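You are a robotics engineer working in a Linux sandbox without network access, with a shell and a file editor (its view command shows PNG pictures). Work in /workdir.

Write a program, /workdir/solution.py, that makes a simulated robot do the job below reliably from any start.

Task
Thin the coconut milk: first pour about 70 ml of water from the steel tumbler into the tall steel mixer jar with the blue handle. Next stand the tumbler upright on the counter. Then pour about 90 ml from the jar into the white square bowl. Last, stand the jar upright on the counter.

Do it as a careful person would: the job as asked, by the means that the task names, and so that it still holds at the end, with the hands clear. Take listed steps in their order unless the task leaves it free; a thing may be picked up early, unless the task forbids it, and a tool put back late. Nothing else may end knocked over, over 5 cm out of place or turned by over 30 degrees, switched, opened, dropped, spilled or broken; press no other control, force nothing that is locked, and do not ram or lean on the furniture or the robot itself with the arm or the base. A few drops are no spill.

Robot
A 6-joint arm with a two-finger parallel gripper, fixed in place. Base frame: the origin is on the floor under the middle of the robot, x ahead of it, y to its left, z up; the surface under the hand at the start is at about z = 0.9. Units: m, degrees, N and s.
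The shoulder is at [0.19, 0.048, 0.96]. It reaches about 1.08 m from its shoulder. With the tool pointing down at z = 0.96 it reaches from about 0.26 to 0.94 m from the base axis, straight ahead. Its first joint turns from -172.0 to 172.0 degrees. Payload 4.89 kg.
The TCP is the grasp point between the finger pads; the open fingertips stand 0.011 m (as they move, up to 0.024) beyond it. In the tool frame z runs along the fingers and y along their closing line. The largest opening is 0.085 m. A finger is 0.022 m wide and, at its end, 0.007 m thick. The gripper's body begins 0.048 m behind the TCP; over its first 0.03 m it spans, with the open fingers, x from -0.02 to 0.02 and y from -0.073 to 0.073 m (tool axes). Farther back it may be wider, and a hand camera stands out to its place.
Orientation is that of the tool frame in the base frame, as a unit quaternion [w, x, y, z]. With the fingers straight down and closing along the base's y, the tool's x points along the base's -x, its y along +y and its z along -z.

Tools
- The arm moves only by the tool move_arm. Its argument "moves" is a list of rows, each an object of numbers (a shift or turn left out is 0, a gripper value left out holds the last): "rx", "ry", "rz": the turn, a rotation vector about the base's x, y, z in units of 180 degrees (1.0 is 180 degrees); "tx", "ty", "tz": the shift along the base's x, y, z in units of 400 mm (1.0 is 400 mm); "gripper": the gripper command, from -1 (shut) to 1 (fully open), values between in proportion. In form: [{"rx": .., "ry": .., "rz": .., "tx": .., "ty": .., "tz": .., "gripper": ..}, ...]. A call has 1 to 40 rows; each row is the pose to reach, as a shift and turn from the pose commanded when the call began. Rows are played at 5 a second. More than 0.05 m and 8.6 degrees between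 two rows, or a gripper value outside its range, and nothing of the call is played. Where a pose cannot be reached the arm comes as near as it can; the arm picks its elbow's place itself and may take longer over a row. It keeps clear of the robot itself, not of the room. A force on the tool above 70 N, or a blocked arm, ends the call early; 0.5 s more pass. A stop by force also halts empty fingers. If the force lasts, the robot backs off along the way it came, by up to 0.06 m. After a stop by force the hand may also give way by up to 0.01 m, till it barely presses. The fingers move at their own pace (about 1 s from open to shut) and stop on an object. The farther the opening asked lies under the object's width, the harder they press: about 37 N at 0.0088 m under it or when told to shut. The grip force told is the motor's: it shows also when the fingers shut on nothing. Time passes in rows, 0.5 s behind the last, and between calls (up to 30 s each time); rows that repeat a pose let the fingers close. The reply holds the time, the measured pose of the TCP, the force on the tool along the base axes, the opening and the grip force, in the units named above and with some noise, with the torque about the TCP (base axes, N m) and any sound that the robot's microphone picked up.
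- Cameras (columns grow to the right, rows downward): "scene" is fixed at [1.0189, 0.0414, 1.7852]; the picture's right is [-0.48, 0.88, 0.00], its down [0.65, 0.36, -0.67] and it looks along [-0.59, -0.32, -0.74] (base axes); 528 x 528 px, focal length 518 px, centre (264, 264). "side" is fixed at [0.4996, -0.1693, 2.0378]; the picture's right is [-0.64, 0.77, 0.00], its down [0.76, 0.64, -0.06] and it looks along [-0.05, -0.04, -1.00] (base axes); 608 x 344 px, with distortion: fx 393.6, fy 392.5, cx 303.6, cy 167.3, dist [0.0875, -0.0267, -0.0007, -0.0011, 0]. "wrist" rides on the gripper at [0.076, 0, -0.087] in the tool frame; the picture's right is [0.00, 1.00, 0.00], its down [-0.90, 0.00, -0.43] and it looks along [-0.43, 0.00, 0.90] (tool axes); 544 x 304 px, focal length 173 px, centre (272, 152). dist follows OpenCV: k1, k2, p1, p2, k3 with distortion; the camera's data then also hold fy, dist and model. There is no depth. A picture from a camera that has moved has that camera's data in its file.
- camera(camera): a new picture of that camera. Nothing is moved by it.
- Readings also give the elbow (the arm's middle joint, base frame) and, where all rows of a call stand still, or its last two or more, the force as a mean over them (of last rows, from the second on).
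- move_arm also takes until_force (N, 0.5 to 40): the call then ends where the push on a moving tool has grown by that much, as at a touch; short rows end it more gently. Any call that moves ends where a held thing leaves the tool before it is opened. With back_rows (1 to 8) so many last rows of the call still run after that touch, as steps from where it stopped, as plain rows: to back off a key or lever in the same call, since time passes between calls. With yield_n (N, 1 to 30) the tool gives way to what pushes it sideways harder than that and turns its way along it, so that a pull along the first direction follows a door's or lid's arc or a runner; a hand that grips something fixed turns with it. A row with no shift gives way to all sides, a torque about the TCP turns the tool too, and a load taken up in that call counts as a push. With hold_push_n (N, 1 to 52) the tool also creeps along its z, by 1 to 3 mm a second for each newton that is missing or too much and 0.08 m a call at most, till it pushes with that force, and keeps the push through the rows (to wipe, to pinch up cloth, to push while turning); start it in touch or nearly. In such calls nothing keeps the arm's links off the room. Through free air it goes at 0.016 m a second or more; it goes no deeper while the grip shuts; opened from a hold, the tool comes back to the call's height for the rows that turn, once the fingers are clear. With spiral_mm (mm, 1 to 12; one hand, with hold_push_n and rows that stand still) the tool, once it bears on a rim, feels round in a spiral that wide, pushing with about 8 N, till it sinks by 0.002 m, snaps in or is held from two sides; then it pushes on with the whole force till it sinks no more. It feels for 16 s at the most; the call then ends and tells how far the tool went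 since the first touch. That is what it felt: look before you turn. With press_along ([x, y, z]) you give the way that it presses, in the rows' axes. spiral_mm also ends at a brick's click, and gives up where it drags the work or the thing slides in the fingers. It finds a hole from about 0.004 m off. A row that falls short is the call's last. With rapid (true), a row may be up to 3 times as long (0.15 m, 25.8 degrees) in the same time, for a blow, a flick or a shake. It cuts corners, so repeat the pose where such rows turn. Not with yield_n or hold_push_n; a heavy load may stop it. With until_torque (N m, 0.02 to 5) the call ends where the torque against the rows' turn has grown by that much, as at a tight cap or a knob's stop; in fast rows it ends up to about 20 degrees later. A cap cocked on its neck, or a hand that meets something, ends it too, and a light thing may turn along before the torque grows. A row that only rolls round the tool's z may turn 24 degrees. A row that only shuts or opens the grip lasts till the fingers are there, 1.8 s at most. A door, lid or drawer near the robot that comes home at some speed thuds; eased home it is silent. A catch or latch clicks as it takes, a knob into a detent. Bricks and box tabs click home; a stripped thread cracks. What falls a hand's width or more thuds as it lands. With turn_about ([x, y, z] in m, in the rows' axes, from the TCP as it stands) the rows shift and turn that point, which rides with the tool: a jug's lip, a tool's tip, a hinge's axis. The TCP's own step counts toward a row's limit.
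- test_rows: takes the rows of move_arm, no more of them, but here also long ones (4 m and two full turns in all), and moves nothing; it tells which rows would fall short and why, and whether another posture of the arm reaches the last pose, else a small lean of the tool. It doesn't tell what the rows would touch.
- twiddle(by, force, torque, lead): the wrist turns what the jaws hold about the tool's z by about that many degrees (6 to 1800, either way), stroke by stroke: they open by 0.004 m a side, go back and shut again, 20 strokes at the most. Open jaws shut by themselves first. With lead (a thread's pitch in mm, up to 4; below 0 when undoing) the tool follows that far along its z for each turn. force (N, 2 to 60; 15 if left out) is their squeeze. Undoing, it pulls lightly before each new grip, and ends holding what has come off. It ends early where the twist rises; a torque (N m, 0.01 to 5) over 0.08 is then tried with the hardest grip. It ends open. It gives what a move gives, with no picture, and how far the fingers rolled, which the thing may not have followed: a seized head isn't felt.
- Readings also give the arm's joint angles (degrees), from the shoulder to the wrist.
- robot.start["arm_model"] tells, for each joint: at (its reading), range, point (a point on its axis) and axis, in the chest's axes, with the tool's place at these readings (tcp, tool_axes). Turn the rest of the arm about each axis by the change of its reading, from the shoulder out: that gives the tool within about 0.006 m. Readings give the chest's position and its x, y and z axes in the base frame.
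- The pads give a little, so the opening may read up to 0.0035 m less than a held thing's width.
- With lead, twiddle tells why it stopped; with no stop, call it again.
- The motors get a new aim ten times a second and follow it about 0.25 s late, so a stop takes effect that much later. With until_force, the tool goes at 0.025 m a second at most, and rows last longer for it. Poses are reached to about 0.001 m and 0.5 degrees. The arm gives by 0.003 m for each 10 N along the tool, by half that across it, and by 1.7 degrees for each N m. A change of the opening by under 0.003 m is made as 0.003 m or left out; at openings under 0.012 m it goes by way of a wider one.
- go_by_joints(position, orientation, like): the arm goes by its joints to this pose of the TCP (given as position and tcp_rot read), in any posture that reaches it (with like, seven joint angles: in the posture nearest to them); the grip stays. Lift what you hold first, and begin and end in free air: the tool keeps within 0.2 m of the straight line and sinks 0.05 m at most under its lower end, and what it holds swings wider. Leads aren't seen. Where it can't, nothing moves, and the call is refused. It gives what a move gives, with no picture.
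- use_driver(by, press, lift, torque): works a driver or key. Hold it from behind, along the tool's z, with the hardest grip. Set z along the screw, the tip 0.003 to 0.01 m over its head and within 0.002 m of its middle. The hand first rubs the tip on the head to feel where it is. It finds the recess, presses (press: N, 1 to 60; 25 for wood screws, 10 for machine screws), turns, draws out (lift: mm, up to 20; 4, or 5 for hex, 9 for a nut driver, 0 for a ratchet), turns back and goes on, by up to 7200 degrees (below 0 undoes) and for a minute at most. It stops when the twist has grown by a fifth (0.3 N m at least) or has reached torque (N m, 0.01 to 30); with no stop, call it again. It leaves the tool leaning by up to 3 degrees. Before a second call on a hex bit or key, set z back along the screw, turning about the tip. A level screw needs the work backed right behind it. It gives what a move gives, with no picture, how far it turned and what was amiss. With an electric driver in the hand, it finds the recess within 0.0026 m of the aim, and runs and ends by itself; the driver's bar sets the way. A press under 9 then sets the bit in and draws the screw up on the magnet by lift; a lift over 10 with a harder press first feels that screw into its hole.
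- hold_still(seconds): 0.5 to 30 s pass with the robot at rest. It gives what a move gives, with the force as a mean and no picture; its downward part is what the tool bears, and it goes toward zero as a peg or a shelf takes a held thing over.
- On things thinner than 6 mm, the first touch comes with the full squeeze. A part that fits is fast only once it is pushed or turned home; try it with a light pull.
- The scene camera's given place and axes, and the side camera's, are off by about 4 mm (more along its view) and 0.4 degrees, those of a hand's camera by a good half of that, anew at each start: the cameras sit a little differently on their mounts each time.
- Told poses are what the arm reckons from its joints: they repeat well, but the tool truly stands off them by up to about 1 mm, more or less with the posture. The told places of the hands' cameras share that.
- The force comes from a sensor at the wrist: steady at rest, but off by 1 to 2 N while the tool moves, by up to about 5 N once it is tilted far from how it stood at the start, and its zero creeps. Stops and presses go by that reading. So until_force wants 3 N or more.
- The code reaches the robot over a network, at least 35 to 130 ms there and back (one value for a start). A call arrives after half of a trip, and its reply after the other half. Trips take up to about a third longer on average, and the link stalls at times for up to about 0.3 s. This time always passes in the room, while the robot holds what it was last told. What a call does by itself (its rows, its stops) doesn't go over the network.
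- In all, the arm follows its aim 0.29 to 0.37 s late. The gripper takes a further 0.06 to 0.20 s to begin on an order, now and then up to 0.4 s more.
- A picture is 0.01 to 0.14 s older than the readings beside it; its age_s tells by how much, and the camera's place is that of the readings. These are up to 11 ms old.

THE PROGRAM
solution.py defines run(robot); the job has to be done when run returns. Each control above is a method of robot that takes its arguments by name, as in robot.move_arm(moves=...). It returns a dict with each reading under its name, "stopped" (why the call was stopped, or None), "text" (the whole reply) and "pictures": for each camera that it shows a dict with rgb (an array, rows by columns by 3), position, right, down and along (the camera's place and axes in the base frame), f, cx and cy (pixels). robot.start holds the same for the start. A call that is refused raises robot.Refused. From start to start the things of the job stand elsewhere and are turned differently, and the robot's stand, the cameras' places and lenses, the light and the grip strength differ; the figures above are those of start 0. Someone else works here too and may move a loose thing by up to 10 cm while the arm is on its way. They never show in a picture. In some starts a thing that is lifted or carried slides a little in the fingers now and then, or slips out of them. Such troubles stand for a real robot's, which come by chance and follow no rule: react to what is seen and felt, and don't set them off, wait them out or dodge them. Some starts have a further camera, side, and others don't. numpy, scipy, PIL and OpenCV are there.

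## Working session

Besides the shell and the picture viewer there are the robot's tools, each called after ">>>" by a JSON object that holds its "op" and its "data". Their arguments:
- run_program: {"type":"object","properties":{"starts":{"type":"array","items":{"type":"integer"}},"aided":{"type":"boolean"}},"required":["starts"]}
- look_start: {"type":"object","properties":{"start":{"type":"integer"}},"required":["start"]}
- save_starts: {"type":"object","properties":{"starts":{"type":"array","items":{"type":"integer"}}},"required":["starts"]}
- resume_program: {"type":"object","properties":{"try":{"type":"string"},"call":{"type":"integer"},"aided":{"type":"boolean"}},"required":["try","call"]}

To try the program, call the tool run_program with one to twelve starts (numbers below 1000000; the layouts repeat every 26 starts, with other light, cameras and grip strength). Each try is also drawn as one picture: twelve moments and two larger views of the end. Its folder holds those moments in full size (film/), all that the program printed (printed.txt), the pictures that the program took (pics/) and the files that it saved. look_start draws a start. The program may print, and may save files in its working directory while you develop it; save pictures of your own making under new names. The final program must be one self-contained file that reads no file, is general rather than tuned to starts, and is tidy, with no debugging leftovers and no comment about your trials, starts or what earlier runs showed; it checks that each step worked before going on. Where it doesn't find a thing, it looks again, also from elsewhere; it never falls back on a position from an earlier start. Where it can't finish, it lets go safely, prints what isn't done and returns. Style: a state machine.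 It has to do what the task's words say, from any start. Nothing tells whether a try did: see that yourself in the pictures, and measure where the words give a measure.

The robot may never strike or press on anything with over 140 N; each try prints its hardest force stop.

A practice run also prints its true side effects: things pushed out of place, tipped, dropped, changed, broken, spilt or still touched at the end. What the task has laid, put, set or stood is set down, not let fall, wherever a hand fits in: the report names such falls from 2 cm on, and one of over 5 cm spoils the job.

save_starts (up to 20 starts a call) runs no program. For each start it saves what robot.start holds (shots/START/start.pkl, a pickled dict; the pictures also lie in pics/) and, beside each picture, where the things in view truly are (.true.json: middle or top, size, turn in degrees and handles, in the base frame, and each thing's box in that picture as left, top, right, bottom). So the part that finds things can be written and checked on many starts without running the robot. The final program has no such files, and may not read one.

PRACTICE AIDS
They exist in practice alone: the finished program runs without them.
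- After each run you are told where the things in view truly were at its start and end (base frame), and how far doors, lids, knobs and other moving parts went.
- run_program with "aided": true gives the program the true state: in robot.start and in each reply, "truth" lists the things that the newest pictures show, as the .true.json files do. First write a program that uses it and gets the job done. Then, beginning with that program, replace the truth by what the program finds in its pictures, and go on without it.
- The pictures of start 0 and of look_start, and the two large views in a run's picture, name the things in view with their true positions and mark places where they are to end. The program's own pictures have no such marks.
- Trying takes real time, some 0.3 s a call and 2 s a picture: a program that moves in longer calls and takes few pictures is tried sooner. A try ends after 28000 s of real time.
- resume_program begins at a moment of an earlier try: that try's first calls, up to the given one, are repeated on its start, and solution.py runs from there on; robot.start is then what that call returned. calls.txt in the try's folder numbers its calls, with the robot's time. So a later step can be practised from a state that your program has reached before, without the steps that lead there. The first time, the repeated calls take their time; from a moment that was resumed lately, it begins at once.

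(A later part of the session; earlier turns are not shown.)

```bash
cd /workdir && wc -l main.py && sed -n 1,330p main.py
```

```text
1217 main.py
"""Thins the coconut milk: water from the tumbler into the jar, then from the jar into the bowl.

The vessels are found, and followed in the fingers, by matching their outlines to the edges in
the pictures. What a vessel holds is read from the shoreline of its liquid, and a model of the
flow over the lip gives the tilt that lets out the wanted amount. Poses are 4 x 4 matrices. A
vessel's frame has its origin in the middle of the rim, z up its axis and x toward the lip.
"""
import itertools

import cv2
import numpy as np
from scipy.spatial.transform import Rotation

DEG = np.pi / 180
X, Y, Z = np.eye(3)
COUNTER = 0.9
COUNTER_AREA = ((0.25, -1.0), (1.05, 0.45))
ROW_SECONDS = 0.2
ROWS_PER_CALL = 40


class Trouble(Exception):
    """A step did not work as it should."""


# ---------------------------------------------------------------- geometry

def unit(vectors):
    return vectors / np.linalg.norm(vectors, axis=-1, keepdims=True)


def dot(a, b):
    return (a * b).sum(-1)


def heading(angle):
    return np.stack([np.cos(angle), np.sin(angle), np.zeros_like(angle, float)], -1)


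def bearing(vector):
    return np.arctan2(vector[..., 1], vector[..., 0])


def spread_out(vector):
    """The horizontal length of a vector."""
    return np.hypot(vector[..., 0], vector[..., 1])


def ease(t):
    t = np.clip(t, 0, 1)
    return t * t * (3 - 2 * t)


def frame(shift=(0, 0, 0), turn=(0, 0, 0)):
    """Poses from shifts and rotation vectors."""
    shift, turn = np.broadcast_arrays(np.array(shift, float), np.array(turn, float))
    poses = np.zeros(shift.shape[:-1] + (4, 4))
    turns = Rotation.from_rotvec(turn.reshape(-1, 3).copy()).as_matrix()
    poses[..., :3, :3] = turns.reshape(shift.shape + (3,))
    poses[..., :3, 3] = shift
    poses[..., 3, 3] = 1
    return poses


def place_of(pose):
    return pose[..., :3, 3]


def turn_of(pose):
    return Rotation.from_matrix(pose[..., :3, :3]).as_rotvec()


def between(a, b):
    """Pose b in the frame of pose a."""
    return np.linalg.inv(a) @ b


def apart(a, b):
    """The distance and the angle between poses."""
    step = between(a, b)
    return np.linalg.norm(place_of(step), axis=-1), np.linalg.norm(turn_of(step), axis=-1)


def shares_of(step, shares):
    """Parts of a step from one pose to another."""
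    return frame(shares[:, None] * place_of(step), shares[:, None] * turn_of(step))


def transform(poses, points):
    """All of the points under each of the poses."""
    moved = points.reshape(-1, 3) @ poses[..., :3, :3].swapaxes(-1, -2) + poses[..., None, :3, 3]
    return moved.reshape(poses.shape[:-2] + points.shape)


def pointing(azimuth, pitch):
    """The tool pitched down toward an azimuth, with its camera on the upper side."""
    return frame(turn=azimuth * Z) @ frame(turn=(np.pi / 2 + pitch) * Y) @ frame(turn=np.pi * Z)


def dashes(points, directions):
    """Short line segments through the points."""
    return np.stack([points - 2e-4 * directions, points + 2e-4 * directions], -2)


def links(points):
    """The line segments of a closed curve."""
    return np.stack([points, np.roll(points, 1, -2)], -2)


def compass(count):
    return heading((np.arange(count) + 0.5) * 2 * np.pi / count)


# ---------------------------------------------------------------- the vessels

class Vessel:
    """Lengths are in m and amounts in ml."""
    pose = None
    inspected = False
    yaws = (0.0,)
    yaw_spread = 0.0

    def standing(self, xy, yaw=0.0):
        places = np.concatenate([xy, np.full(np.shape(xy)[:-1] + (1,), self.top)], -1)
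        return frame(places, yaw * Z)

    def could_be_at(self, view, poses):
        return np.ones(len(poses), bool)

    def level(self, tilt, amounts):
        levels = np.linspace(-self.depth - 0.01, 0, 300)
        return np.interp(amounts, self.amount(tilt, levels), levels)

    def surroundings(self):
        """The area within which someone may have moved it."""
        return place_of(self.pose)[:2] + np.array([[-0.13], [0.13]])

    def obstacles(self):
        """Upright cylinders round the vessel, as x, y, top and radius."""
        return [(*place_of(self.pose), self.radius)]


class Cone(Vessel):
    """A round vessel. From the rim down, its outer radius (wall) narrows by slope and its inner
    radius (bore) by taper. Hoops are circles that show on the outside, as radius and depth."""

    def rim(self, count=32):
        return links(self.radius * compass(count))

    def outline(self, eye):
        """The edges that show from a point in the vessel's frame."""
        out = compass(96)
        along = np.cross(Z, out)
        bead = (self.radius - self.bead) * out - 0.7 * self.bead * Z
        parts = [dashes(bead + self.bead * unit(np.cross(along, eye - bead)), along),
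                 dashes(self.mouth * out, along)]
        wall_at_eye = self.wall + self.slope * eye[2]
        for radius, depth in self.hoops:
            parts.append(dashes(radius * out - depth * Z, along)[out @ eye > wall_at_eye])
        if wall_at_eye < spread_out(eye):
            z = -self.depth * np.linspace(0.3, 0.97, 16)[:, None]
            for side in (-1, 1):
                flank = heading(bearing(eye) + side * np.arccos(wall_at_eye / spread_out(eye)))
                parts.append(dashes((self.wall + self.slope * z) * flank + z * Z,
                                    self.slope * flank + Z))
        return np.concatenate(parts)

    def amount(self, tilt, level):
        """What the tilted vessel holds up to a level above the middle of its rim."""
        tilt, level = np.maximum(tilt, 0.01)[..., None], np.asarray(level)[..., None]
        z = -self.depth * (np.arange(200) + 0.5) / 200
        r = self.bore + self.taper * z
        cut = np.clip((level - z * np.cos(tilt)) / (r * np.sin(tilt)), -1, 1)
        areas = r * r * (np.arccos(-cut) + cut * np.sqrt(1 - cut * cut))
        return 1e6 * self.depth * areas.mean(-1)

    def capacity(self, tilt):
        return self.amount(tilt, self.meniscus - self.mouth * np.sin(tilt))

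    def brimming_tilt(self, amount):
        tilts = np.arange(88, 0, -0.5) * DEG
        return np.interp(amount, self.capacity(tilts), tilts)

    def outflow(self, amount, tilts):
        """What runs over the lip, as over a weir, while the vessel goes through rows of tilts."""
        left = amount
        for room in self.capacity(tilts):
            excess = max(left - room, 0)
            left -= excess - excess / (1 + self.weir * ROW_SECONDS * excess)
        return amount - left

    def shore(self, up, levels, eye):
        """The liquid's edge for each level, and which parts of it show through the mouth."""
        out = compass(240)
        z = (levels[:, None] - self.bore * out @ up) / (self.taper * out @ up + up[2])
        points = (self.bore + self.taper * z)[..., None] * out + z[..., None] * Z
        crossing = eye + (points - eye) * (eye[2] / (eye[2] - np.minimum(z, 0)))[..., None]
        shows = (z < -0.001) & (z > -self.depth) & (spread_out(crossing) < self.mouth - 0.0015)
        return links(points), shows

    def hides(self, eye, points):
        """Which points lie behind the vessel, all in its frame."""
        way = eye + np.linspace(0, 1, 60)[:, None, None] * (points - eye)
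        within = (way[..., 2] < 0.003) & (way[..., 2] > -self.height)
        return (within & (spread_out(way) < self.radius + 0.002)).any(0)

    def pouring(self, target, azimuth, tilts):
        """Poses that keep the lip over the target and the body just clear of what is below."""
        tilts = np.asarray(tilts, float)[..., None]
        ahead, height = self.lip_course(tilts, target.top)
        lip = place_of(target.pose) * (1, 1, 0) + ahead * heading(azimuth) + height * Z
        return frame(lip, azimuth * Z) @ frame(turn=tilts * Y) @ frame(-self.radius * X)

    def foot_below_lip(self, tilts):
        return self.height * np.cos(tilts) - (self.radius - self.hoops[-1][0]) * np.sin(tilts)


class Tumbler(Cone):
    name = "tumbler"
    height, radius, bead, mouth = 0.105, 0.0377, 0.0, 0.0357
    wall, slope = 0.037, 0.06
    bore, taper, depth = 0.0328, 0.02, 0.102
    hoops = ((0.031, 0.1),)
    top = COUNTER + height
    fills = (75, 280)
    weir, meniscus, film = 0.02, 0.0008, 3
    steps, boldness, dash = (0.1, 0.6, 1), 1.0, 0
    opening, gaps = 1.0, (0.06, 0.078)
    standoffs = ((0.10, 0.08), (0.075, 0.0))
    landing_force = 4
    gauge_tilt, cutoff, steepest = 22 * DEG, 12 * DEG, 80 * DEG
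    asides = np.arange(-60, 121, 10) * DEG

    def grips(self, outward):
        """Ways to take it, as the tool in its frame, its yaw and a cost: round the middle."""
        grip = frame(-0.05 * Z) @ pointing(0, 28 * DEG) @ frame(-0.006 * Z)
        return [(grip, outward + aside * DEG, abs(aside) / 500 + 5 * (abs(aside) > 70))
                for aside in range(-110, 111, 10)]

    def lip_course(self, tilts, rim):
        clearance = np.interp(tilts, (35 * DEG, 55 * DEG), (0.045, 0.012))
        ahead = np.interp(tilts, (30 * DEG, 50 * DEG), (-0.025, 0.012))
        return ahead, rim + np.maximum(clearance + self.foot_below_lip(tilts), 0.035)


class Jar(Cone):
    name = "jar"
    height, radius, bead, mouth = 0.215, 0.072, 0.0019, 0.0691
    wall, slope = 0.0713, 0.09
    bore, taper, depth = 0.0695, 0.076, 0.157
    hoops = ((0.061, 0.164), (0.052, 0.215))
    top = COUNTER + height
    fills = (150, 1200)
    weir, meniscus, film = 0.0058, -0.0019, 0
    steps, boldness, dash = (0.25, 0.75, 0.95, 1), 0.76, 40
    opening, gaps = 0.0, (0.0012, 0.011)
    standoffs = ((0.08, 0.0),)
    landing_force = 10
    gauge_tilt, cutoff, steepest = 0.0, 7 * DEG, 70 * DEG
    asides = np.arange(-20, 81, 10) * DEG

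    def grips(self, outward):
        """Ways to take it: by the rim, opposite the lip and next to the handle, which is
        best out of the camera's view."""
        handle, ways = bearing(self.pose[:3, 0]), []
        on_wall = frame((-0.066, 0, -0.024)) @ pointing(0, 85.5 * DEG)
        for side, lean, beside in itertools.product((-90, 90), (-8, -4, 0), (-70, -45, 45, 70)):
            grip = on_wall @ frame(turn=side * DEG * Z) @ frame(turn=lean * DEG * Y)
            in_view = grip[1, 0] * beside > 0
            cost = abs(lean) / 4 + abs(beside) / 50 + 0.5 * in_view
            ways.append((grip, handle + (180 + beside) * DEG, cost))
        return ways

    def lip_course(self, tilts, rim):
        clearance = np.interp(tilts, (0, 50 * DEG), (0.06, 0.025))
        over_counter = COUNTER + clearance + self.foot_below_lip(tilts)
        over_rim = rim + 0.012 + 0.085 / np.tan(np.maximum(tilts, 45 * DEG) + self.slope)
        return np.interp(tilts, (0, 50 * DEG), (-0.11, -0.008)), np.maximum(over_counter, over_rim)

    def obstacles(self):
        return super().obstacles() + [(*transform(self.pose, np.array([0.105, 0, -0.01])), 0.025)]

    def find_handle(self, view):
        """Turns the jar's frame toward its blue handle, given a view from above. Glare may
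        leave only the handle's edges blue."""
        angles = np.arange(0, 360, 3) * DEG
        patch = np.mgrid[84:125:4, -18:19:3, -20:-19].reshape(3, -1).T / 1000
        poses = frame(place_of(self.pose), angles[:, None] * Z)
        red, green, blue = view.colours(transform(poses, patch)).T
        share = ((blue > 1.15 * red + 12) & (blue - green > green - red)).mean(0)
        if share.max() < 0.08:
            return False
        near = np.cos(angles - angles[share.argmax()]) > 0.85
        self.pose = frame(place_of(self.pose), bearing((share * near) @ heading(angles)) * Z)
        return True


class Bowl(Vessel):
    name = "bowl"
    radius, depth = 0.082, 0.0557
    top = COUNTER + 0.058
    content = 0.0
    yaws = np.arange(0, 180, 12) * DEG
    yaw_spread = 4 * DEG

    @staticmethod
    def ring(inset, z, count=96):
        """A rounded rectangle that lies so far inside the rim's outer edge."""
        out = compass(count)
        a, b, r = 0.0676 - inset, 0.0623 - inset, 0.024 - 0.38 * inset
        c, s = np.abs(out[:, 0]), np.abs(out[:, 1])
        to_hub, past_hub = (a - r) * c + (b - r) * s, (a - r) * s - (b - r) * c
        corner = to_hub + np.sqrt(np.maximum(r * r - past_hub ** 2, 0))
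        reach = np.where(a * s < (b - r) * c, a / c, np.where(b * c < (a - r) * s, b / s, corner))
        return reach[..., None] * out + np.asarray(z)[..., None] * Z

    @staticmethod
    def inset(z):
        return 0.0075 - 0.357 * z

    def rim(self, count=32):
        return links(self.ring(0, -0.001, count))

    def outline(self, eye):
        floor, shows = self.shore(Z, self.level(0, [max(self.content, 27)]), eye)
        return np.concatenate([links(self.ring(0, -0.001)), links(self.ring(0.0075, -0.001, 48)),
                               floor[shows][::2]])

    def could_be_at(self, view, poses):
        colours = view.colours(transform(poses, 0.048 * compass(8)))
```

```bash
cd /workdir && sed -n 330,760p main.py
```

```text
        colours = view.colours(transform(poses, 0.048 * compass(8)))
        white = (colours.min(-1) > 70) & (colours.min(-1) > 0.7 * colours.max(-1))
        return white.mean(-1) > 0.7

    def amount(self, tilt, level):
        z = np.linspace(-self.depth, level, 20)
        inset = self.inset(z)
        areas = 4 * (0.0676 - inset) * (0.0623 - inset) - (4 - np.pi) * (0.024 - 0.38 * inset) ** 2
        return 1e6 * (level + self.depth) * areas.mean(0)

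    def shore(self, up, levels, eye):
        z = levels[:, None]
        points = self.ring(self.inset(z), z)
        crossing = eye + (points - eye) * (eye[2] / (eye[2] - z))[..., None]
        return links(points), (np.abs(crossing[..., :2]) < (0.058, 0.053)).all(-1)


# ---------------------------------------------------------------- seeing

class View:
    """One picture with its camera. A support is a measure, up to about 1, of how well
    the picture's edges bear out some lines."""

    def __init__(self, picture, mount=np.eye(4)):
        self.rgb = np.asarray(picture["rgb"], np.float32)
        axes = np.column_stack([picture["right"], picture["down"], picture["along"]])
        self.told = frame(picture["position"], Rotation.from_matrix(axes).as_rotvec())
        self.pose = self.told @ mount
        self.focal = np.float32([picture["f"], picture.get("fy") or picture["f"]])
        self.centre = np.float32([picture["cx"], picture["cy"]]) - 0.5
        self.distortion = picture.get("dist")
        self.edge_maps = {0: self.thin_edges()}

    def thin_edges(self):
        """Edges at double size, as their strength times cosine and sine of twice their angle."""
        image = cv2.resize(np.sqrt(self.rgb + 8), None, fx=2, fy=2, interpolation=cv2.INTER_CUBIC)
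        image = cv2.GaussianBlur(4 * image, (0, 0), 1.3)
        planes = np.dstack([image.mean(2), 0.35 * (image[..., 0] - image[..., 2])])
        doubled = ((cv2.Sobel(planes, -1, 1, 0) + 1j * cv2.Sobel(planes, -1, 0, 1)) ** 2).sum(2)
        slope = np.sqrt(doubled)
        size = np.abs(slope)
        crest = cv2.Canny(np.int16(200 * slope.real), np.int16(200 * slope.imag), 1, 1,
                          L2gradient=True) > 0
        doubled *= crest / ((size + 3) * (np.maximum(abs(slope.real), abs(slope.imag)) + 1e-6))
        return np.dstack([doubled.real, doubled.imag]).astype(np.float32)

    def pixels(self, points):
        camera = np.float32(self.pose)
        rays = (np.float32(points) - place_of(camera)) @ camera[:3, :3]
        flat = rays[..., :2] / np.maximum(rays[..., 2:], 1e-3)
        if self.distortion is not None:
            k1, k2, _, _, k3 = np.float32(self.distortion)
            r2 = np.minimum(dot(flat, flat), 1.5)[..., None]
            flat = flat * (1 + r2 * (k1 + r2 * (k2 + r2 * k3)))
        return flat * self.focal + self.centre

    def shows(self, points):
        pixels = self.pixels(points)
        return ((pixels > 0) & (pixels < self.rgb.shape[1::-1])).all(-1)

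    @staticmethod
    def sample(image, pixels):
        rows = pixels.reshape(-1, pixels.shape[-2], 2)
        parts = [cv2.remap(image, rows[i:i + 30000], None, cv2.INTER_LINEAR)
                 for i in range(0, len(rows), 30000)]
        return np.concatenate(parts).reshape(pixels.shape[:-1] + (-1,))

    def colours(self, points):
        return self.sample(self.rgb, self.pixels(points))

    def support(self, lines, blur):
        if blur not in self.edge_maps:
            self.edge_maps[blur] = 5 * blur * cv2.GaussianBlur(self.edge_maps[0], (0, 0), 2 * blur)
        start, end = self.pixels(lines[..., 0, :]), self.pixels(lines[..., 1, :])
        edges = self.sample(self.edge_maps[blur], start + end + 0.5)
        u, v = np.moveaxis(end - start, -1, 0)
        agreement = edges[..., 0] * (v * v - u * u) - edges[..., 1] * 2 * u * v
        return agreement / (u * u + v * v + 1e-9)

    def match(self, poses, lines, blur):
        return self.support(transform(np.float32(poses), np.float32(lines)), blur).mean(-1)

    def trace(self, lines, blur, shows=True):
        """The support summed along a curve in the picture, and the curve's length there."""
        lengths = shows * np.linalg.norm(np.diff(self.pixels(lines), axis=-2)[..., 0, :], axis=-1)
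        return dot(self.support(lines, blur), lengths), lengths.sum(-1)

    def eye_in(self, pose):
        return place_of(between(pose, self.pose))

    def refine(self, vessel, pose, spread, blurs, seed=0):
        """The best supported pose near a guess, by an ever narrower random search."""
        lines = vessel.outline(self.eye_in(pose))
        random = np.random.default_rng(seed)
        mean, scatter = np.zeros(6), np.diag(spread)
        for blur in blurs:
            steps = mean + random.standard_normal((160, 6)) @ scatter
            supports = self.match(pose @ frame(steps[:, :3], steps[:, 3:]), lines, blur)
            best = steps[np.argsort(-supports)[:16]]
            offsets = best - (mean + best.mean(0)) / 2
            scatter = np.linalg.qr(np.vstack([0.23 * offsets, 0.39 * scatter]), mode="r")
            mean = best.mean(0)
        pose = pose @ frame(mean[:3], mean[3:])
        return float(self.match(pose, lines, blurs[-1])), pose

    def guesses(self, vessel, area, count):
        """The likeliest poses of a standing vessel within an area, by its rim alone."""
        (x0, y0), (x1, y1) = area
        grid = np.mgrid[x0:x1:0.005, y0:y1:0.005].reshape(2, -1).T
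        grid = grid[self.shows(place_of(vessel.standing(grid)))]
        if len(grid):
            grid = grid[vessel.could_be_at(self, vessel.standing(grid))]
        if not len(grid):
            return []
        poses = np.concatenate([vessel.standing(grid, yaw) for yaw in vessel.yaws])
        supports = self.match(poses, vessel.rim(), 3 if self.pose[2, 3] < vessel.top + 0.3 else 1.5)
        found = []
        while len(found) < count and supports.max() > 0:
            found.append(poses[supports.argmax()])
            supports[spread_out(place_of(poses) - place_of(found[-1])) < 0.02] = 0
        return found

    def settle(self, vessel, pose):
        """Refines a standing pose in a distant view."""
        spread = (0.004, 0.004, 0, 0, 0, vessel.yaw_spread)
        return self.refine(vessel, pose, spread, (1.5, 1.5, 0.8, 0.8))

    def pinpoint(self, vessel, pose):
        """Refines a standing pose in a close view, where the size tells the distance."""
        spread = (0.003, 0.003, 0.003, 0, 0, vessel.yaw_spread)
        blurs = (3, 3, 1.5, 1.5, 1.5, 0.8, 0.8, 0.8, 0.5, 0.5, 0.5)
        return best_of(self.refine(vessel, pose, spread, blurs[2 * k:], k) for k in range(2))

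    def follow(self, vessel, tool, grip):
        """Merit and pose of a held vessel, which may have slid or swung between the pads."""
        pose = tool @ np.linalg.inv(grip)

        def doubt(poses):
            distance, angle = apart(pose, poses)
            return 2.5 * distance + 0.2 * angle

        def fit(guess, share, first, seed=0):
            spread = share * np.array([0.002, 0.002, 0.002, 0.025, 0.025, 0])
            blurs = (3, 3, 1.5, 1.5, 1.5, 0.8, 0.8, 0.8, 0.8, 0.5, 0.5, 0.5)[first:]
            _, found = self.refine(vessel, guess, spread, blurs, seed)
            support, length = self.trace(transform(found, vessel.outline(self.eye_in(found))), 0.5)
            return support / length - doubt(found), found

        fits = [fit(pose, 1, 0), fit(pose, 0.5, 3)]
        slips = np.mgrid[-40:41:4, 0:1, -16:51:4, -6:7:6, -36:37:4, 0:1].reshape(6, -1).T
        poses = tool @ frame(slips[:, :3] / 1000, slips[:, 3:] * DEG) @ np.linalg.inv(grip)
        in_fingers = between(poses, tool)[:, 2, 3] < 0.027
        merits = in_fingers * self.match(poses, vessel.rim(), 3) - doubt(poses)
        for seed in range(8):
            best = merits.argmax()
            merits[np.abs(slips - slips[best]).max(1) <= 6] = -np.inf
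            fits.append(fit(poses[best], 1, 2, seed))
        for share in (1, 0.5):
            fits.append(fit(best_of(fits)[1], share, 2, 1))
        return best_of(fits)

    def misses(self, vessel, held, held_pose):
        """Tells whether a vessel's rim is absent where it should show beside a held one."""
        rim = transform(vessel.pose, vessel.rim(96))
        behind = held.hides(self.eye_in(held_pose), transform(np.linalg.inv(held_pose), rim[:, 0]))
        free = self.shows(rim[:, 0]) & ~behind
        shifts = frame(np.mgrid[-8:9, -8:9, 0:1].reshape(3, -1).T / 1000)
        return free.sum() > 2 and self.match(shifts, rim[free], 0.8).max() < 0.35

    def shore_support(self, vessel, pose, amounts):
        """The support for each of some amounts of liquid in a vessel."""
        up = pose[2, :3]
        levels = vessel.level(np.arccos(min(up[2], 1)), amounts)
        lines, shows = vessel.shore(up, levels, self.eye_in(pose))
        support, length = self.trace(transform(pose, lines), 0.8, shows)
        return support / (length + 20)


def best_of(fits):
    return max(fits, key=lambda fit: fit[0], default=(0.0, None))


class Eyes:
    """The cameras. Close looks also tell how the wrist camera truly sits on its mount."""
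    CAMERA = np.array([0.076, 0, -0.087])
    SURE, SURE_IN_HAND = 0.3, 0.15

    def __init__(self, robot):
        self.robot = robot
        self.first = {name: View(picture) for name, picture in robot.start["pictures"].items()}
        self.fixed = [name for name in self.first if name != "wrist"]
        self.mount = np.eye(4)
        self.equations = [(0.25 * axis, 0.0) for axis in (X, Y, Z)]
        self.sightings = {}

    def view(self, camera="wrist"):
        picture = self.robot.camera(camera=camera)["pictures"][camera]
        return View(picture, self.mount) if camera == "wrist" else View(picture)

    def fixed_views(self):
        return [self.view(camera) for camera in self.fixed]

    @staticmethod
    def appraise(vessel, views, guess):
        """How well distant views agree on a standing vessel near a guess, and its pose there."""
        fits = [view.settle(vessel, guess) for view in views if view.shows(place_of(guess))]
        return sum(max(support - 0.2, -0.05) for support, _ in fits), best_of(fits)[1]

    def search(self, vessel, views, area):
        """Merit and pose for the places in an area where a vessel may stand, the best first."""
        places = [self.appraise(vessel, views, guess)
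                  for view in views for guess in view.guesses(vessel, area, 3)]
        return sorted((place for place in places if place[0] > 0.05), key=lambda place: -place[0])

    def shows_elsewhere(self, vessel):
        """Tells whether the fixed cameras see a vessel best in a place where it newly appears."""
        for merit, pose in self.search(vessel, self.fixed_views(), vessel.surroundings())[:1]:
            if spread_out(place_of(pose) - place_of(vessel.pose)) > 0.025:
                before, _ = self.appraise(vessel, [self.first[name] for name in self.fixed], pose)
                return merit > max(before, 0.1) + 0.1
        return False

    def sight(self, vessel, view, in_hand=False):
        """Updates a standing vessel's pose from a close view. Gives how far that moved it,
        or None where it is not to be seen."""
        was = place_of(vessel.pose)
        guesses = [vessel.pose] + view.guesses(vessel, vessel.surroundings(), 2)
        fits = [view.pinpoint(vessel, guess) for guess in guesses]
        support, pose = best_of(fit for fit in fits if abs(fit[1][2, 3] - vessel.top) < 0.016)
        if support < (self.SURE_IN_HAND if in_hand else self.SURE):
            return None
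        seen = between(view.pose, pose)
        self.calibrate(vessel, view.told[:3, :3], place_of(view.told @ seen))
        view.pose = view.told @ self.mount
        yaw = bearing((pose if vessel.yaw_spread else vessel.pose)[:3, 0])
        vessel.pose = vessel.standing(place_of(view.pose @ seen)[:2], yaw)
        return spread_out(place_of(vessel.pose) - was)

    def calibrate(self, vessel, axes, place):
        """Shifts the mount so that rims lie at their height, and in one place from all sides."""
        self.equations.append((axes[2], vessel.top - place[2]))
        if vessel in self.sightings:
            earlier_axes, earlier_place = self.sightings[vessel]
            turned, moved = axes - earlier_axes, earlier_place - place
            if spread_out(moved - turned @ place_of(self.mount)) < 0.008 * np.linalg.norm(turned):
                self.equations += zip(turned[:2], moved[:2])
        self.sightings[vessel] = axes, place
        rows, values = map(np.array, zip(*self.equations))
        self.mount = frame(np.linalg.lstsq(rows, values, rcond=None)[0])


# ---------------------------------------------------------------- the arm

class Arm:
    """Moves the tool along planned paths, and keeps track of the pose last commanded."""
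    SHOULDER = np.array([0.06, 0, 0.96])
    UPPER, FORE, OFFSET, WRIST, HAND = 0.425, 0.392, 0.134, 0.1, 0.242
    MAST = (-0.09, -0.17, 2.0, 0.05)
    LOWEST = np.array([-170, -95, 2, -66, 12, -175]) * DEG
    HIGHEST = np.array([170, 112, 164, 273, 168, 175]) * DEG
    AT_REST = np.array([-45, -15, 72, 57, 90, 0]) * DEG
    HAND_BALLS = np.array(
        [(0, 0, -z, 0.044) for z in (0.085, 0.12, 0.16, 0.2, 0.24, 0.27)]
        + [(0.076, y, -0.1, 0.027) for y in (-0.025, 0, 0.025)]
        + [(0, side * y, z, radius) for side in (-1, 1) for y, z, radius in
           ((0.055, -0.055, 0.025), (0.052, -0.025, 0.018), (0.047, 0, 0.014))])

    def __init__(self, robot):
        self.robot = robot
        self.reading = robot.start
        self.pose = self.measured()
        self.resting_pose = self.skeleton(self.AT_REST[None])[0][0]

    def measured(self):
        turn = Rotation.from_quat(np.roll(self.reading["tcp_rot"], -1))
        return frame(self.reading["position"], turn.as_rotvec())

    def wrist(self, poses):
        """The wrist's place for tool poses, from the shoulder."""
        return transform(poses, -self.HAND * Z) - self.SHOULDER

    def joints(self, poses):
        """The joint angles for tool poses, elbow up. Out of reach the elbow is straight."""
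        x, z, wrist = poses[..., :3, 0], poses[..., :3, 2], self.wrist(poses)
        q1 = bearing(wrist) - np.arcsin(self.OFFSET / np.maximum(spread_out(wrist), self.OFFSET))
        ahead, left = heading(q1), heading(q1 + np.pi / 2)
        dip = np.arctan2(-dot(z, ahead), -z[..., 2])
        link = np.cos(dip)[..., None] * ahead - np.sin(dip)[..., None] * Z
        end = wrist - self.WRIST * link
        bend = (dot(end, ahead) ** 2 + end[..., 2] ** 2 - self.UPPER ** 2 - self.FORE ** 2)
        q3 = np.arccos(np.clip(bend / (2 * self.UPPER * self.FORE), -1, 1))
        q2 = (np.arctan2(dot(end, ahead), end[..., 2])
              - np.arctan2(self.FORE * np.sin(q3), self.UPPER + self.FORE * np.cos(q3)))
        q4 = (q2 + q3 - dip + 76 * DEG) % (2 * np.pi) - 76 * DEG
        q5 = np.arccos(np.clip(dot(z, left), -1, 1))
        q6 = np.arctan2(dot(x, np.cross(link, z)), -dot(x, link))
        return np.stack([q1, q2, q3, q4, q5, q6], -1)

    def skeleton(self, joints):
        """The tool's poses for rows of joint angles, and the limbs as ends and radius."""
        q1, q2, q3, q4, q5, q6 = joints.T[..., None]
        ahead, left = heading(q1[:, 0]), heading(q1[:, 0] + np.pi / 2)
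        dip = q2 + q3 - q4
        link = np.cos(dip) * ahead - np.sin(dip) * Z
        elbow = self.SHOULDER + self.UPPER * (np.sin(q2) * ahead + np.cos(q2) * Z)
        end = elbow + self.FORE * (np.sin(q2 + q3) * ahead + np.cos(q2 + q3) * Z)
        wrist = end + self.OFFSET * left
        poses = (frame(wrist + self.WRIST * link, q1 * Z) @ frame(turn=dip * Y)
                 @ frame(turn=(np.pi / 2 - q5) * X) @ frame(turn=np.pi * Y)
                 @ frame(self.HAND * Z, q6 * Z))
        return poses, ((self.SHOULDER + 0.138 * left, elbow + 0.138 * left, 0.06),
                       (elbow - 0.02 * left, elbow + 0.18 * left, 0.075),
                       (elbow, end, 0.05), (end, wrist, 0.048),
                       (wrist - 0.02 * link, wrist + 0.06 * link, 0.045))

    def clearance(self, joints, obstacles):
        """For each row of joint angles, the arm's distance from counter, mast and obstacles."""
        poses, limbs = self.skeleton(joints)
        centres = np.concatenate([transform(poses, self.HAND_BALLS[:, :3])]
                                 + [np.linspace(a, b, 8, axis=1) for a, b, _ in limbs], 1)
        radii = np.concatenate([self.HAND_BALLS[:, 3]] + [[radius] * 8 for _, _, radius in limbs])
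        distance = np.where(centres[..., 0] > COUNTER_AREA[0][0], centres[..., 2] - COUNTER, 1)
        for *top, radius in [self.MAST] + obstacles:
            beside, above = spread_out(centres - top) - radius, centres[..., 2] - top[2]
            distance = np.minimum(distance, np.hypot(np.maximum(beside, 0), np.maximum(above, 0)))
        return (distance - radii).min(1)

    def strain(self, poses, obstacles, opening=1.0):
        """A cost for coming near joint limits, obstacles, full stretch and the dead zone above
        the shoulder; infinite for an impossible path. Wide open fingers meet the forearm before
        the wrist is at its limit."""
        joints = self.joints(poses)
        highest = self.HIGHEST - opening * np.array([0, 0, 0, 0, 22, 0]) * DEG
        room = np.minimum(joints - self.LOWEST, highest - joints).min(0) / (30 * DEG)
        if room.min() < 0.1 or np.any(np.abs(np.diff(joints, axis=0)) > 100 * DEG):
            return np.inf
        spare_reach = (self.UPPER + self.FORE) * (1 - np.cos(joints[:, 2].min() / 2))
        off_shoulder = spread_out(self.wrist(poses)).min() - self.OFFSET
        clearance = self.clearance(joints, obstacles).min()
        room = np.append(room, (spare_reach / 0.06, off_shoulder / 0.08, clearance / 0.04))
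        return np.inf if room.min() < 0.1 else float((1 / np.minimum(room, 1) - 1).sum())

    def rows(self, poses, **grip):
        """Poses as the robot's rows, with turns that run on smoothly beyond half a turn."""
        turns = turn_of(poses @ np.linalg.inv(self.pose)) / np.pi
        for last, turn in zip(turns, turns[1:]):
            if np.linalg.norm(turn - last) > 1:
                turn -= 2 * unit(turn)
        steps = np.hstack([(place_of(poses) - place_of(self.pose)) / 0.4, turns])
        return [dict(zip(("tx", "ty", "tz", "rx", "ry", "rz"), step), **grip)
                for step in steps.tolist()]

    def can_follow(self, poses):
        """Asks the robot whether it would reach all of the poses, one after the other."""
        try:
            return "would fall short" not in self.robot.test_rows(moves=self.rows(poses))["text"]
        except self.robot.Refused:
            return False

    def play(self, poses, gripper=None, **options):
        """One call with a row for each pose. Tells whether it ended at a touch."""
        moves = self.rows(poses) if gripper is None else self.rows(poses, gripper=gripper)
        try:
            self.reading = self.robot.move_arm(moves=moves, **options)
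        except self.robot.Refused as refusal:
            self.wait(0.5)
            self.pose = self.measured()
            raise Trouble(f"a move was refused ({refusal})") from refusal
        stopped = self.reading["stopped"]
        distance, angle = apart(self.measured(), poses[-1])
        short = distance > 0.015 or angle > 5 * DEG
        self.pose = self.measured() if stopped or short else poses[-1]
        if stopped and "until_force" in options:
            return True
        if stopped or short:
            raise Trouble(stopped or "the arm fell short of its goal")
        return False

    def sweep(self, path, stride=0.045, twist=8 * DEG, rows_per_call=ROWS_PER_CALL):
        """Merges into path(t) and follows it from 0 to 1, starting and stopping gently."""
        gap = between(path(np.zeros(1)), self.pose)

        def joined(t):
            return path(t) @ shares_of(gap, 1 - t)

        t = np.linspace(0, 1, 81)
        poses = joined(t)
        distance, angle = apart(poses[:-1], poses[1:])
        rows = np.append(0, np.cumsum(1.5 * np.maximum(distance / stride, angle / twist) + 1e-6))
        calls = int(np.ceil(max(rows[-1] / rows_per_call, angle.sum() / (170 * DEG))))
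        count = max(int(np.ceil(rows[-1] / calls)), 2)
        for call in range(calls):
            done = (call + ease(np.arange(1, count + 1) / count)) / calls
            self.play(joined(np.interp(done * rows[-1], rows, t)))

    def glide(self, goal, stride=0.025, twist=4 * DEG):
        self.sweep(lambda t: goal, stride, twist)

    def travel(self, goal, obstacles):
        """Takes the empty hand to a pose by way of the joints, bulging up and out as far as
        the obstacles demand. Tells whether there was such a way."""
        start, end = self.joints(self.pose), self.joints(goal)

        def course(t, up, out):
            t = t[:, None]
            joints = start + ease(1.4 * t - 0.2) * (end - start)
            bulge = ease(3 * np.minimum(t, 1 - t)) * (up * Z + out * heading(joints[:, 0]))
            return frame(bulge) @ self.skeleton(joints)[0]

        bulges = itertools.product((0, 0.06, 0.12, 0.2, 0.3), (0, 0.08, 0.16, -0.08))
        for margin, bulge in itertools.product((0.04, 0.02), sorted(bulges, key=np.linalg.norm)):
            poses = course(np.linspace(0, 1, ROWS_PER_CALL), *bulge)
            joints = self.joints(poses)
            room = self.clearance(joints, obstacles)
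            clear = room.min() > min(margin, room[0] - 0.002, room[-1] - 0.002)
            free = np.all((self.LOWEST < joints) & (joints < self.HIGHEST))
            if clear and free and self.can_follow(poses):
                self.sweep(lambda t: course(t, *bulge))
                return True
        return False

    def set_fingers(self, opening):
        self.play(np.array([self.pose] * 2), opening)

    def wait(self, seconds):
        self.reading = self.robot.hold_still(seconds=seconds)

    def feel_down(self, depth, force):
        """Lowers the tool till it bears on something. Tells whether it did."""
        drops = np.linspace(0, -depth, min(int(depth / 0.003), ROWS_PER_CALL) + 1)[1:, None]
        return self.play(frame(drops * Z) @ self.pose, until_force=force)
```

```bash
cd /workdir && sed -n 760,1240p main.py
```

```text
        return self.play(frame(drops * Z) @ self.pose, until_force=force)


# ---------------------------------------------------------------- the job

class Pour:
    """One of the job's pours: what is asked, how the source is handled, and what is done."""
    RAMP = ease(np.arange(1, 8) / 7)
    LOOKING, SETTLING = 8, 3

    def __init__(self, source, target, wanted):
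        self.source, self.target, self.wanted = source, target, wanted
        self.planned_grip = self.grip = self.yaw = self.azimuth = None
        self.tilt = 0.0
        self.carried = False
        self.doubted_place = np.zeros(3)
        self.full = self.content = self.expected = None
        self.poured = self.surplus = 0.0
        self.rounds = 0

    def missing(self):
        return self.wanted - self.poured

    def enough(self, tolerance):
        return self.missing() < tolerance * self.wanted

    def note(self, content):
        """Takes in a reading of the source's content. Where more has left than was foretold,
        the next round reckons as if the source were fuller, and the other way round."""
        if self.expected:
            self.surplus += 0.5 * (self.expected - content)
        self.content, self.full = content, self.full or content
        self.poured = self.full - content - self.source.film if self.rounds else 0.0

    def correct(self, arrived):
        """Takes in a reading of the target's content."""
        if self.content is None:
            self.content, self.poured = self.full - arrived, arrived
        correction = 0.7 * (arrived - self.poured)
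        self.full, self.poured = self.full + correction, self.poured + correction

    def home(self):
        return frame(place_of(self.source.pose), self.yaw * Z)

    def standoffs(self):
        """The tool's stations on its way to the grip."""
        return [frame(up * Z) @ self.home() @ self.grip @ frame(-back * Z)
                for back, up in self.source.standoffs]

    def tilted(self, tilts):
        """The tool's poses with the source tilted over the target."""
        return self.source.pouring(self.target, self.azimuth, tilts) @ self.grip

    def tilt_at(self, tool):
        axis = (tool @ np.linalg.inv(self.grip))[:3, 2]
        return np.arctan2(dot(axis, heading(self.azimuth)), axis[2])

    def carrying(self, t):
        """The tool's poses from above the source's place (0) to the target (1)."""
        t = np.asarray(t, float)[..., None]
        end = place_of(self.source.pouring(self.target, self.azimuth, 0))
        start = np.append(place_of(self.source.pose)[:2], end[2])
        yaw = self.yaw + t * (self.azimuth - self.yaw)
        return frame(start + t * (end - start), yaw * Z) @ self.grip

    def course(self):
        return np.concatenate([self.standoffs(), [self.home() @ self.grip],
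                               self.carrying(np.linspace(0, 1, 10)),
                               self.tilted(np.linspace(0, self.source.steepest, 8))])

    def stages(self, peak):
        """The tilts that a round goes through: up to the peak in steps, and briskly back.
        A mere dash is let out in one short dip, which depends less on the exact tilt."""
        steps = self.source.steps if self.missing() > self.source.dash else (1,)
        onset = self.source.brimming_tilt(self.content)
        rest = self.source.brimming_tilt(self.content - self.missing()) - self.source.cutoff
        return [onset + share * (peak - onset) for share in steps] + [rest]

    def outflow(self, stages):
        """What the stages let out, with the pauses that follow them."""
        pauses = [self.LOOKING] * (len(stages) - 2) + [self.SETTLING] * 2
        tilts = [np.pad(a + (b - a) * self.RAMP, (0, pause), "edge")
                 for a, b, pause in zip([self.tilt] + stages, stages, pauses)]
        return self.source.outflow(self.content + self.surplus, np.concatenate(tilts))

    def schedule(self):
        """The stages of the next round. As nothing can be taken back, it aims at less than
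        is missing where the source's flow is hard to foretell."""
        wanted = self.source.boldness * self.missing() + (0 if self.rounds else self.source.film)
        peaks = self.source.brimming_tilt(self.content - wanted - np.linspace(-20, 100, 16))
        outflows = [self.outflow(self.stages(peak)) for peak in peaks]
        return self.stages(np.interp(wanted, outflows, peaks))


class Job:
    """The state machine. Each state does one step, checks it, and gives the next state."""
    MOST_SETBACKS = 8
    MOST_ROUNDS = 9
    MOVED = 0.02

    def __init__(self, robot):
        self.arm, self.eyes = Arm(robot), Eyes(robot)
        self.tumbler, self.jar, self.bowl = self.vessels = Tumbler(), Jar(), Bowl()
        self.pours = [Pour(self.tumbler, self.jar, 70), Pour(self.jar, self.bowl, 90)]
        self.at_source = False
        self.setbacks = 0

    @property
    def pour(self):
        return self.pours[0]

    def run(self):
        state = self.survey
        while state:
            try:
                state = state()
            except Trouble as trouble:
                print(f"Setback in '{state.__name__}': {trouble}.")
                self.setbacks += 1
                state = self.recover if self.setbacks <= self.MOST_SETBACKS + 3 else self.give_up

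    # -- helpers

    def obstacles(self, but=None):
        """The vessels, and the crowded back of the counter beyond the bowl."""
        known = [vessel for vessel in self.vessels if vessel.pose is not None]
        found = [part for vessel in known if vessel is not but for part in vessel.obstacles()]
        if self.bowl in known:
            found.append((self.bowl.pose[0, 3] + 10.1, self.bowl.pose[1, 3], COUNTER + 0.15, 10))
        return found

    def outward(self, vessel):
        return bearing(place_of(vessel.pose) - self.arm.SHOULDER)

    def go_to(self, pose):
        """Takes the empty hand to a pose, if need be by way of its resting pose."""
        for route in ([pose], [self.arm.resting_pose, pose]):
            if all(self.arm.travel(goal, self.obstacles()) for goal in route):
                return
        raise Trouble("there is no clear way for the arm")

    def look_down_on(self, spot, height, choice=0):
        """Takes the wrist camera above a spot. Later choices look from other sides."""
        now, options = self.arm.joints(self.arm.pose), []
        for azimuth, slant in itertools.product(np.arange(0, 360, 15) * DEG, (0, 20 * DEG)):
            camera = spot + height * (Z - np.tan(slant) * heading(azimuth))
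            pose = frame(camera) @ pointing(azimuth, 78 * DEG - slant) @ frame(-Eyes.CAMERA)
            way = np.abs(self.arm.joints(pose) - now).max()
            options.append((way + 6 * slant + self.arm.strain(pose[None], self.obstacles()), pose))
        options = sorted((option for option in options if option[0] < np.inf), key=lambda o: o[0])
        if not options:
            return None
        self.go_to(options[min(6 * choice, len(options) - 1)][1])
        return self.eyes.view()

    def confirm(self, vessel, choice=0):
        """Looks at a vessel from close above. Gives the view, or None where it is not there."""
        for _ in range(3):
            height = 0.22 if vessel is self.jar else 0.2
            view = self.look_down_on(place_of(vessel.pose), height, choice)
            moved = self.eyes.sight(vessel, view) if view else None
            if moved is None:
                return None
            if moved < self.MOVED:
                vessel.inspected = vessel is not self.jar or vessel.find_handle(view)
                return view if vessel.inspected else None
        return None

    def find(self, vessel):
        """Looks for a vessel where it is thought to be, then all over the counter."""
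        view = vessel.pose is not None and (self.confirm(vessel) or self.confirm(vessel, 1))
        if view:
            return view
        for azimuth in (-25, -55, 5, 35):
            spot = self.arm.SHOULDER + 0.55 * heading(azimuth * DEG)
            views = [self.look_down_on(spot, 0.45)] + self.eyes.fixed_views()
            for _, pose in self.eyes.search(vessel, list(filter(None, views)), COUNTER_AREA)[:2]:
                vessel.pose = pose
                view = self.confirm(vessel)
                if view:
                    return view
        vessel.pose = None
        self.setbacks += 3
        raise Trouble(f"the {vessel.name} is nowhere seen standing upright")

    def holding(self):
        low, high = self.pour.source.gaps
        return low < self.arm.reading["finger_gap"] < high and self.arm.reading["finger_force"] > 5

    def see_grip(self):
        """Sees how the source sits in the fingers. Gives the view and its pose, or None."""
        pour = self.pour
        if not self.holding():
            raise Trouble(f"the {pour.source.name} is not in the fingers")
        for _ in range(2):
            view = self.eyes.view()
            merit, pose = best_of(view.follow(pour.source, self.arm.pose, grip)
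                                  for grip in (pour.grip, pour.planned_grip))
            if merit > Eyes.SURE_IN_HAND:
                pour.grip = between(pose, self.arm.pose)
                return view, pose
        return None

    def check_grip(self):
        seen = self.see_grip()
        if not seen:
            raise Trouble(f"the {self.pour.source.name} is not seen in the fingers")
        return seen

    def check_firm_grip(self):
        view, pose = self.check_grip()
        distance, angle = apart(self.pour.planned_grip, self.pour.grip)
        if distance > 0.013 or angle > 12 * DEG:
            raise Trouble(f"the {self.pour.source.name} has slid in the fingers")
        return view, pose

    def sag(self):
        """By how much the source's tilt stays behind the one that the tool should give it."""
        pour = self.pour
        _, pose = self.eyes.view().follow(pour.source, self.arm.pose, pour.grip)
        return pour.tilt - np.arccos(pose[2, 2])

    def doubt_target(self):
        """Has the target looked for again, unless that has already found it in this place."""
        pour, place = self.pour, place_of(self.pour.target.pose)
        if spread_out(place - pour.doubted_place) > self.MOVED:
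            pour.doubted_place = place
            raise Trouble(f"the {pour.target.name} is not seen where it was")

    def tilt_to(self, tilt):
        pour, start = self.pour, self.pour.tilt
        if tilt or start:
            self.arm.sweep(lambda t: pour.tilted(start + t * (tilt - start)), 0.018, 3.5 * DEG, 15)
            pour.tilt = tilt

    def step_to(self, tilt):
        """Tilts at the pace that the flow model reckons with."""
        pour = self.pour
        self.arm.play(pour.tilted(pour.tilt + (tilt - pour.tilt) * pour.RAMP))
        pour.tilt = tilt

    def gauge(self, low, high):
        """Reads what the held source contains, or None where its shoreline does not show."""
        amounts, readings = np.arange(max(low, 5), high, 0.5), []
        for _ in range(3):
            self.arm.wait(2)
            for view, pose in [self.check_grip() for _ in range(3)]:
                supports = view.shore_support(self.pour.source, pose, amounts)
                if supports.max() > 0.15:
                    readings.append(amounts[supports.argmax()])
            if len(readings) >= 3 and np.ptp(readings[-3:]) < 2 + 0.012 * readings[-1]:
                break
        return float(np.median(readings)) if len(readings) >= 3 else None

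    # -- states

    def survey(self):
        for vessel in self.vessels:
            places = self.eyes.search(vessel, self.eyes.first.values(), COUNTER_AREA)
            vessel.pose = places[0][1] if places else None
        return self.inspect

    def inspect(self):
        for vessel in (self.pour.target, self.pour.source):
            if not vessel.inspected:
                self.find(vessel)
        return self.plan

    def plan(self):
        """Picks the grip and the direction of the pour. The source keeps to the open part of the
        counter, which lies toward the robot and the tumbler."""
        pour, options = self.pour, []
        obstacles = self.obstacles(but=pour.source)
        side = np.sign(self.outward(pour.target) - self.outward(self.tumbler))
        for grip, yaw, cost in pour.source.grips(self.outward(pour.source)):
            for aside in side * pour.source.asides:
                swing = (self.outward(pour.target) + aside - yaw) % (2 * np.pi)
                for turn in (swing, swing - 2 * np.pi):
                    pour.grip, pour.yaw, pour.azimuth = grip, yaw, yaw + turn
                    strain = self.arm.strain(pour.course(), obstacles, pour.source.opening)
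                    detour = 0.05 * abs(turn) + max(abs(aside) - 60 * DEG, 0)
                    options.append((cost + strain + detour, grip, yaw, yaw + turn))
        cost, pour.grip, pour.yaw, pour.azimuth = min(options, key=lambda option: option[0])
        if cost == np.inf:
            raise Trouble(f"the arm cannot bring the {pour.source.name} to the {pour.target.name}")
        pour.planned_grip, pour.tilt = pour.grip, 0.0
        return self.reach

    def reach(self):
        """Closes in on the source, looking again at every station."""
        pour, source = self.pour, self.pour.source
        self.go_to(pour.standoffs()[0])
        self.arm.set_fingers(source.opening)
        for station in range(len(source.standoffs) + 1):
            if station:
                self.at_source = True
                self.arm.glide((pour.standoffs() + [pour.home() @ pour.grip])[station])
            moved = self.eyes.sight(source, self.eyes.view(), station == len(source.standoffs))
            if moved is None or moved > self.MOVED:
                raise Trouble(f"the {source.name} is no longer where it was")
        if moved > 0.002:
            self.arm.glide(pour.home() @ pour.grip)
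        return self.grasp

    def grasp(self):
        self.eyes.sightings.pop(self.pour.source, None)
        self.arm.set_fingers(-1.0)
        if not self.holding():
            self.arm.wait(0.5)
        if not self.holding():
            raise Trouble(f"the fingers missed the {self.pour.source.name}")
        return self.lift

    def lift(self):
        rise = self.pour.carrying(0)[2, 3] - self.arm.pose[2, 3]
        self.arm.glide(self.pour.carrying(0), stride=rise / 9)
        self.check_firm_grip()
        return self.carry

    def carry(self):
        pour = self.pour
        pour.carried = True
        self.arm.sweep(pour.carrying, 0.03, 6 * DEG)
        self.check_firm_grip()
        if self.eyes.shows_elsewhere(pour.target):
            self.doubt_target()
        return self.measure if pour.content is None else self.aim

    def measure(self):
        """Reads what the source holds, and so how much has left it."""
        pour, source = self.pour, self.pour.source
        self.tilt_to(source.gauge_tilt)
        span = (pour.full - 1.8 * pour.wanted, pour.full + 15) if pour.full else source.fills
        content = self.gauge(*span) or pour.expected
        if content is None:
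            raise Trouble(f"no liquid is seen in the {source.name}")
        pour.note(content)
        done = pour.enough(0.07) or pour.rounds >= self.MOST_ROUNDS
        return self.bring_back if done else self.aim

    def aim(self):
        """Tilts till the liquid is near the lip, and makes sure that the target is below."""
        pour = self.pour
        brink = pour.source.brimming_tilt(pour.content) - 7 * DEG
        self.tilt_to(brink)
        view, pose = self.check_firm_grip()
        if view.misses(pour.target, pour.source, pose):
            self.doubt_target()
        self.tilt_to(brink)
        return self.tip

    def tip(self):
        """One round of pouring, which is cut short where the source turns in the fingers."""
        pour = self.pour
        *early, peak, rest = stages = pour.schedule()
        expected = pour.content - pour.outflow(stages)
        pour.content, pour.expected, pour.rounds = None, None, pour.rounds + 1
        allowance = 0.0
        for tilt in early:
            self.step_to(tilt + allowance)
            sag = self.sag()
            if abs(sag) > 2.5 * DEG:
                return self.measure
            allowance += 0.55 * (sag - allowance)
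        self.step_to(peak + allowance)
        self.step_to(rest)
        pour.expected = expected
        return self.measure

    def bring_back(self):
        """Rights the source and carries it home. Where making up for a slide in the fingers
        would take the arm out of its range, the tool keeps to the planned way."""
        pour, t = self.pour, np.linspace(0, 1, 50)
        if pour.carried:
            if self.arm.strain(pour.carrying(t), [], pour.source.opening) == np.inf:
                pour.grip = pour.planned_grip
            self.tilt_to(0.0)
            distance, angle = apart(pour.carrying(t), self.arm.pose)
            start = t[np.argmin(distance + 0.1 * angle)]
            self.arm.sweep(lambda s: pour.carrying(start * (1 - s)), 0.03, 6 * DEG)
            pour.carried = False
        return self.set_down

    def set_down(self):
        pour = self.pour
        seen = self.see_grip()
        height = np.clip(seen[1][2, 3] - pour.source.top, 0.002, 0.012) if seen else 0.05
        self.arm.glide(frame(height * Z) @ pour.home() @ pour.grip)
        if not self.arm.feel_down(height + 0.02, pour.source.landing_force):
            raise Trouble(f"the {pour.source.name} did not meet the counter")
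        return self.release

    def release(self):
        source = self.pour.source
        self.arm.set_fingers(source.opening)
        start = self.arm.pose
        for back, up in reversed(source.standoffs):
            self.arm.glide(frame(up * Z) @ start @ frame(-back * Z))
        self.at_source = self.pour.carried = False
        return self.check_standing

    def check_standing(self):
        pour = self.pour
        moved = self.eyes.sight(pour.source, self.eyes.view())
        if moved is None or moved > self.MOVED:
            self.find(pour.source)
        pour.source.inspected = False
        return self.check_bowl if pour.target is self.bowl and pour.rounds else self.review

    def check_bowl(self):
        """Reads what has arrived in the bowl, and weighs that against what has left the jar."""
        pour, bowl = self.pour, self.bowl
        bowl.content = pour.poured
        view = self.confirm(bowl) or self.confirm(bowl, 1)
        if view:
            amounts = np.arange(0, 250, 0.5)
            supports = view.shore_support(bowl, view.pinpoint(bowl, bowl.pose)[1], amounts)
            if supports.max() > 0.3:
                bowl.content = amounts[supports.argmax()]
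                pour.correct(bowl.content)
        return self.review

    def review(self):
        pour = self.pour
        if not pour.enough(0.1):
            spent = pour.rounds >= self.MOST_ROUNDS or self.setbacks > self.MOST_SETBACKS
            return self.give_up if spent else self.inspect
        print(f"Poured about {pour.poured:.0f} ml from the {pour.source.name} into the "
              f"{pour.target.name}; the {pour.source.name} stands upright.")
        self.pours.pop(0)
        return self.inspect if self.pours else self.retire

    def retire(self):
        self.go_to(self.arm.resting_pose)

    def recover(self):
        """Puts down what is held, and has everything looked at afresh."""
        if not self.pours:
            return None
        for vessel in self.vessels:
            vessel.inspected = False
        if self.at_source and self.holding():
            if self.pour.carried:
                tilt = self.pour.tilt_at(self.arm.pose)
                self.pour.tilt = tilt if tilt > 10 * DEG else 0.0
            return self.bring_back
        if self.at_source:
            return self.release
        return self.inspect if self.setbacks <= self.MOST_SETBACKS else self.give_up

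    def give_up(self):
        for pour in self.pours:
            print(f"Not done: {pour.wanted} ml from the {pour.source.name} into the "
                  f"{pour.target.name} (about {pour.poured:.0f} ml are poured).")


def run(robot):
    Job(robot).run()
```

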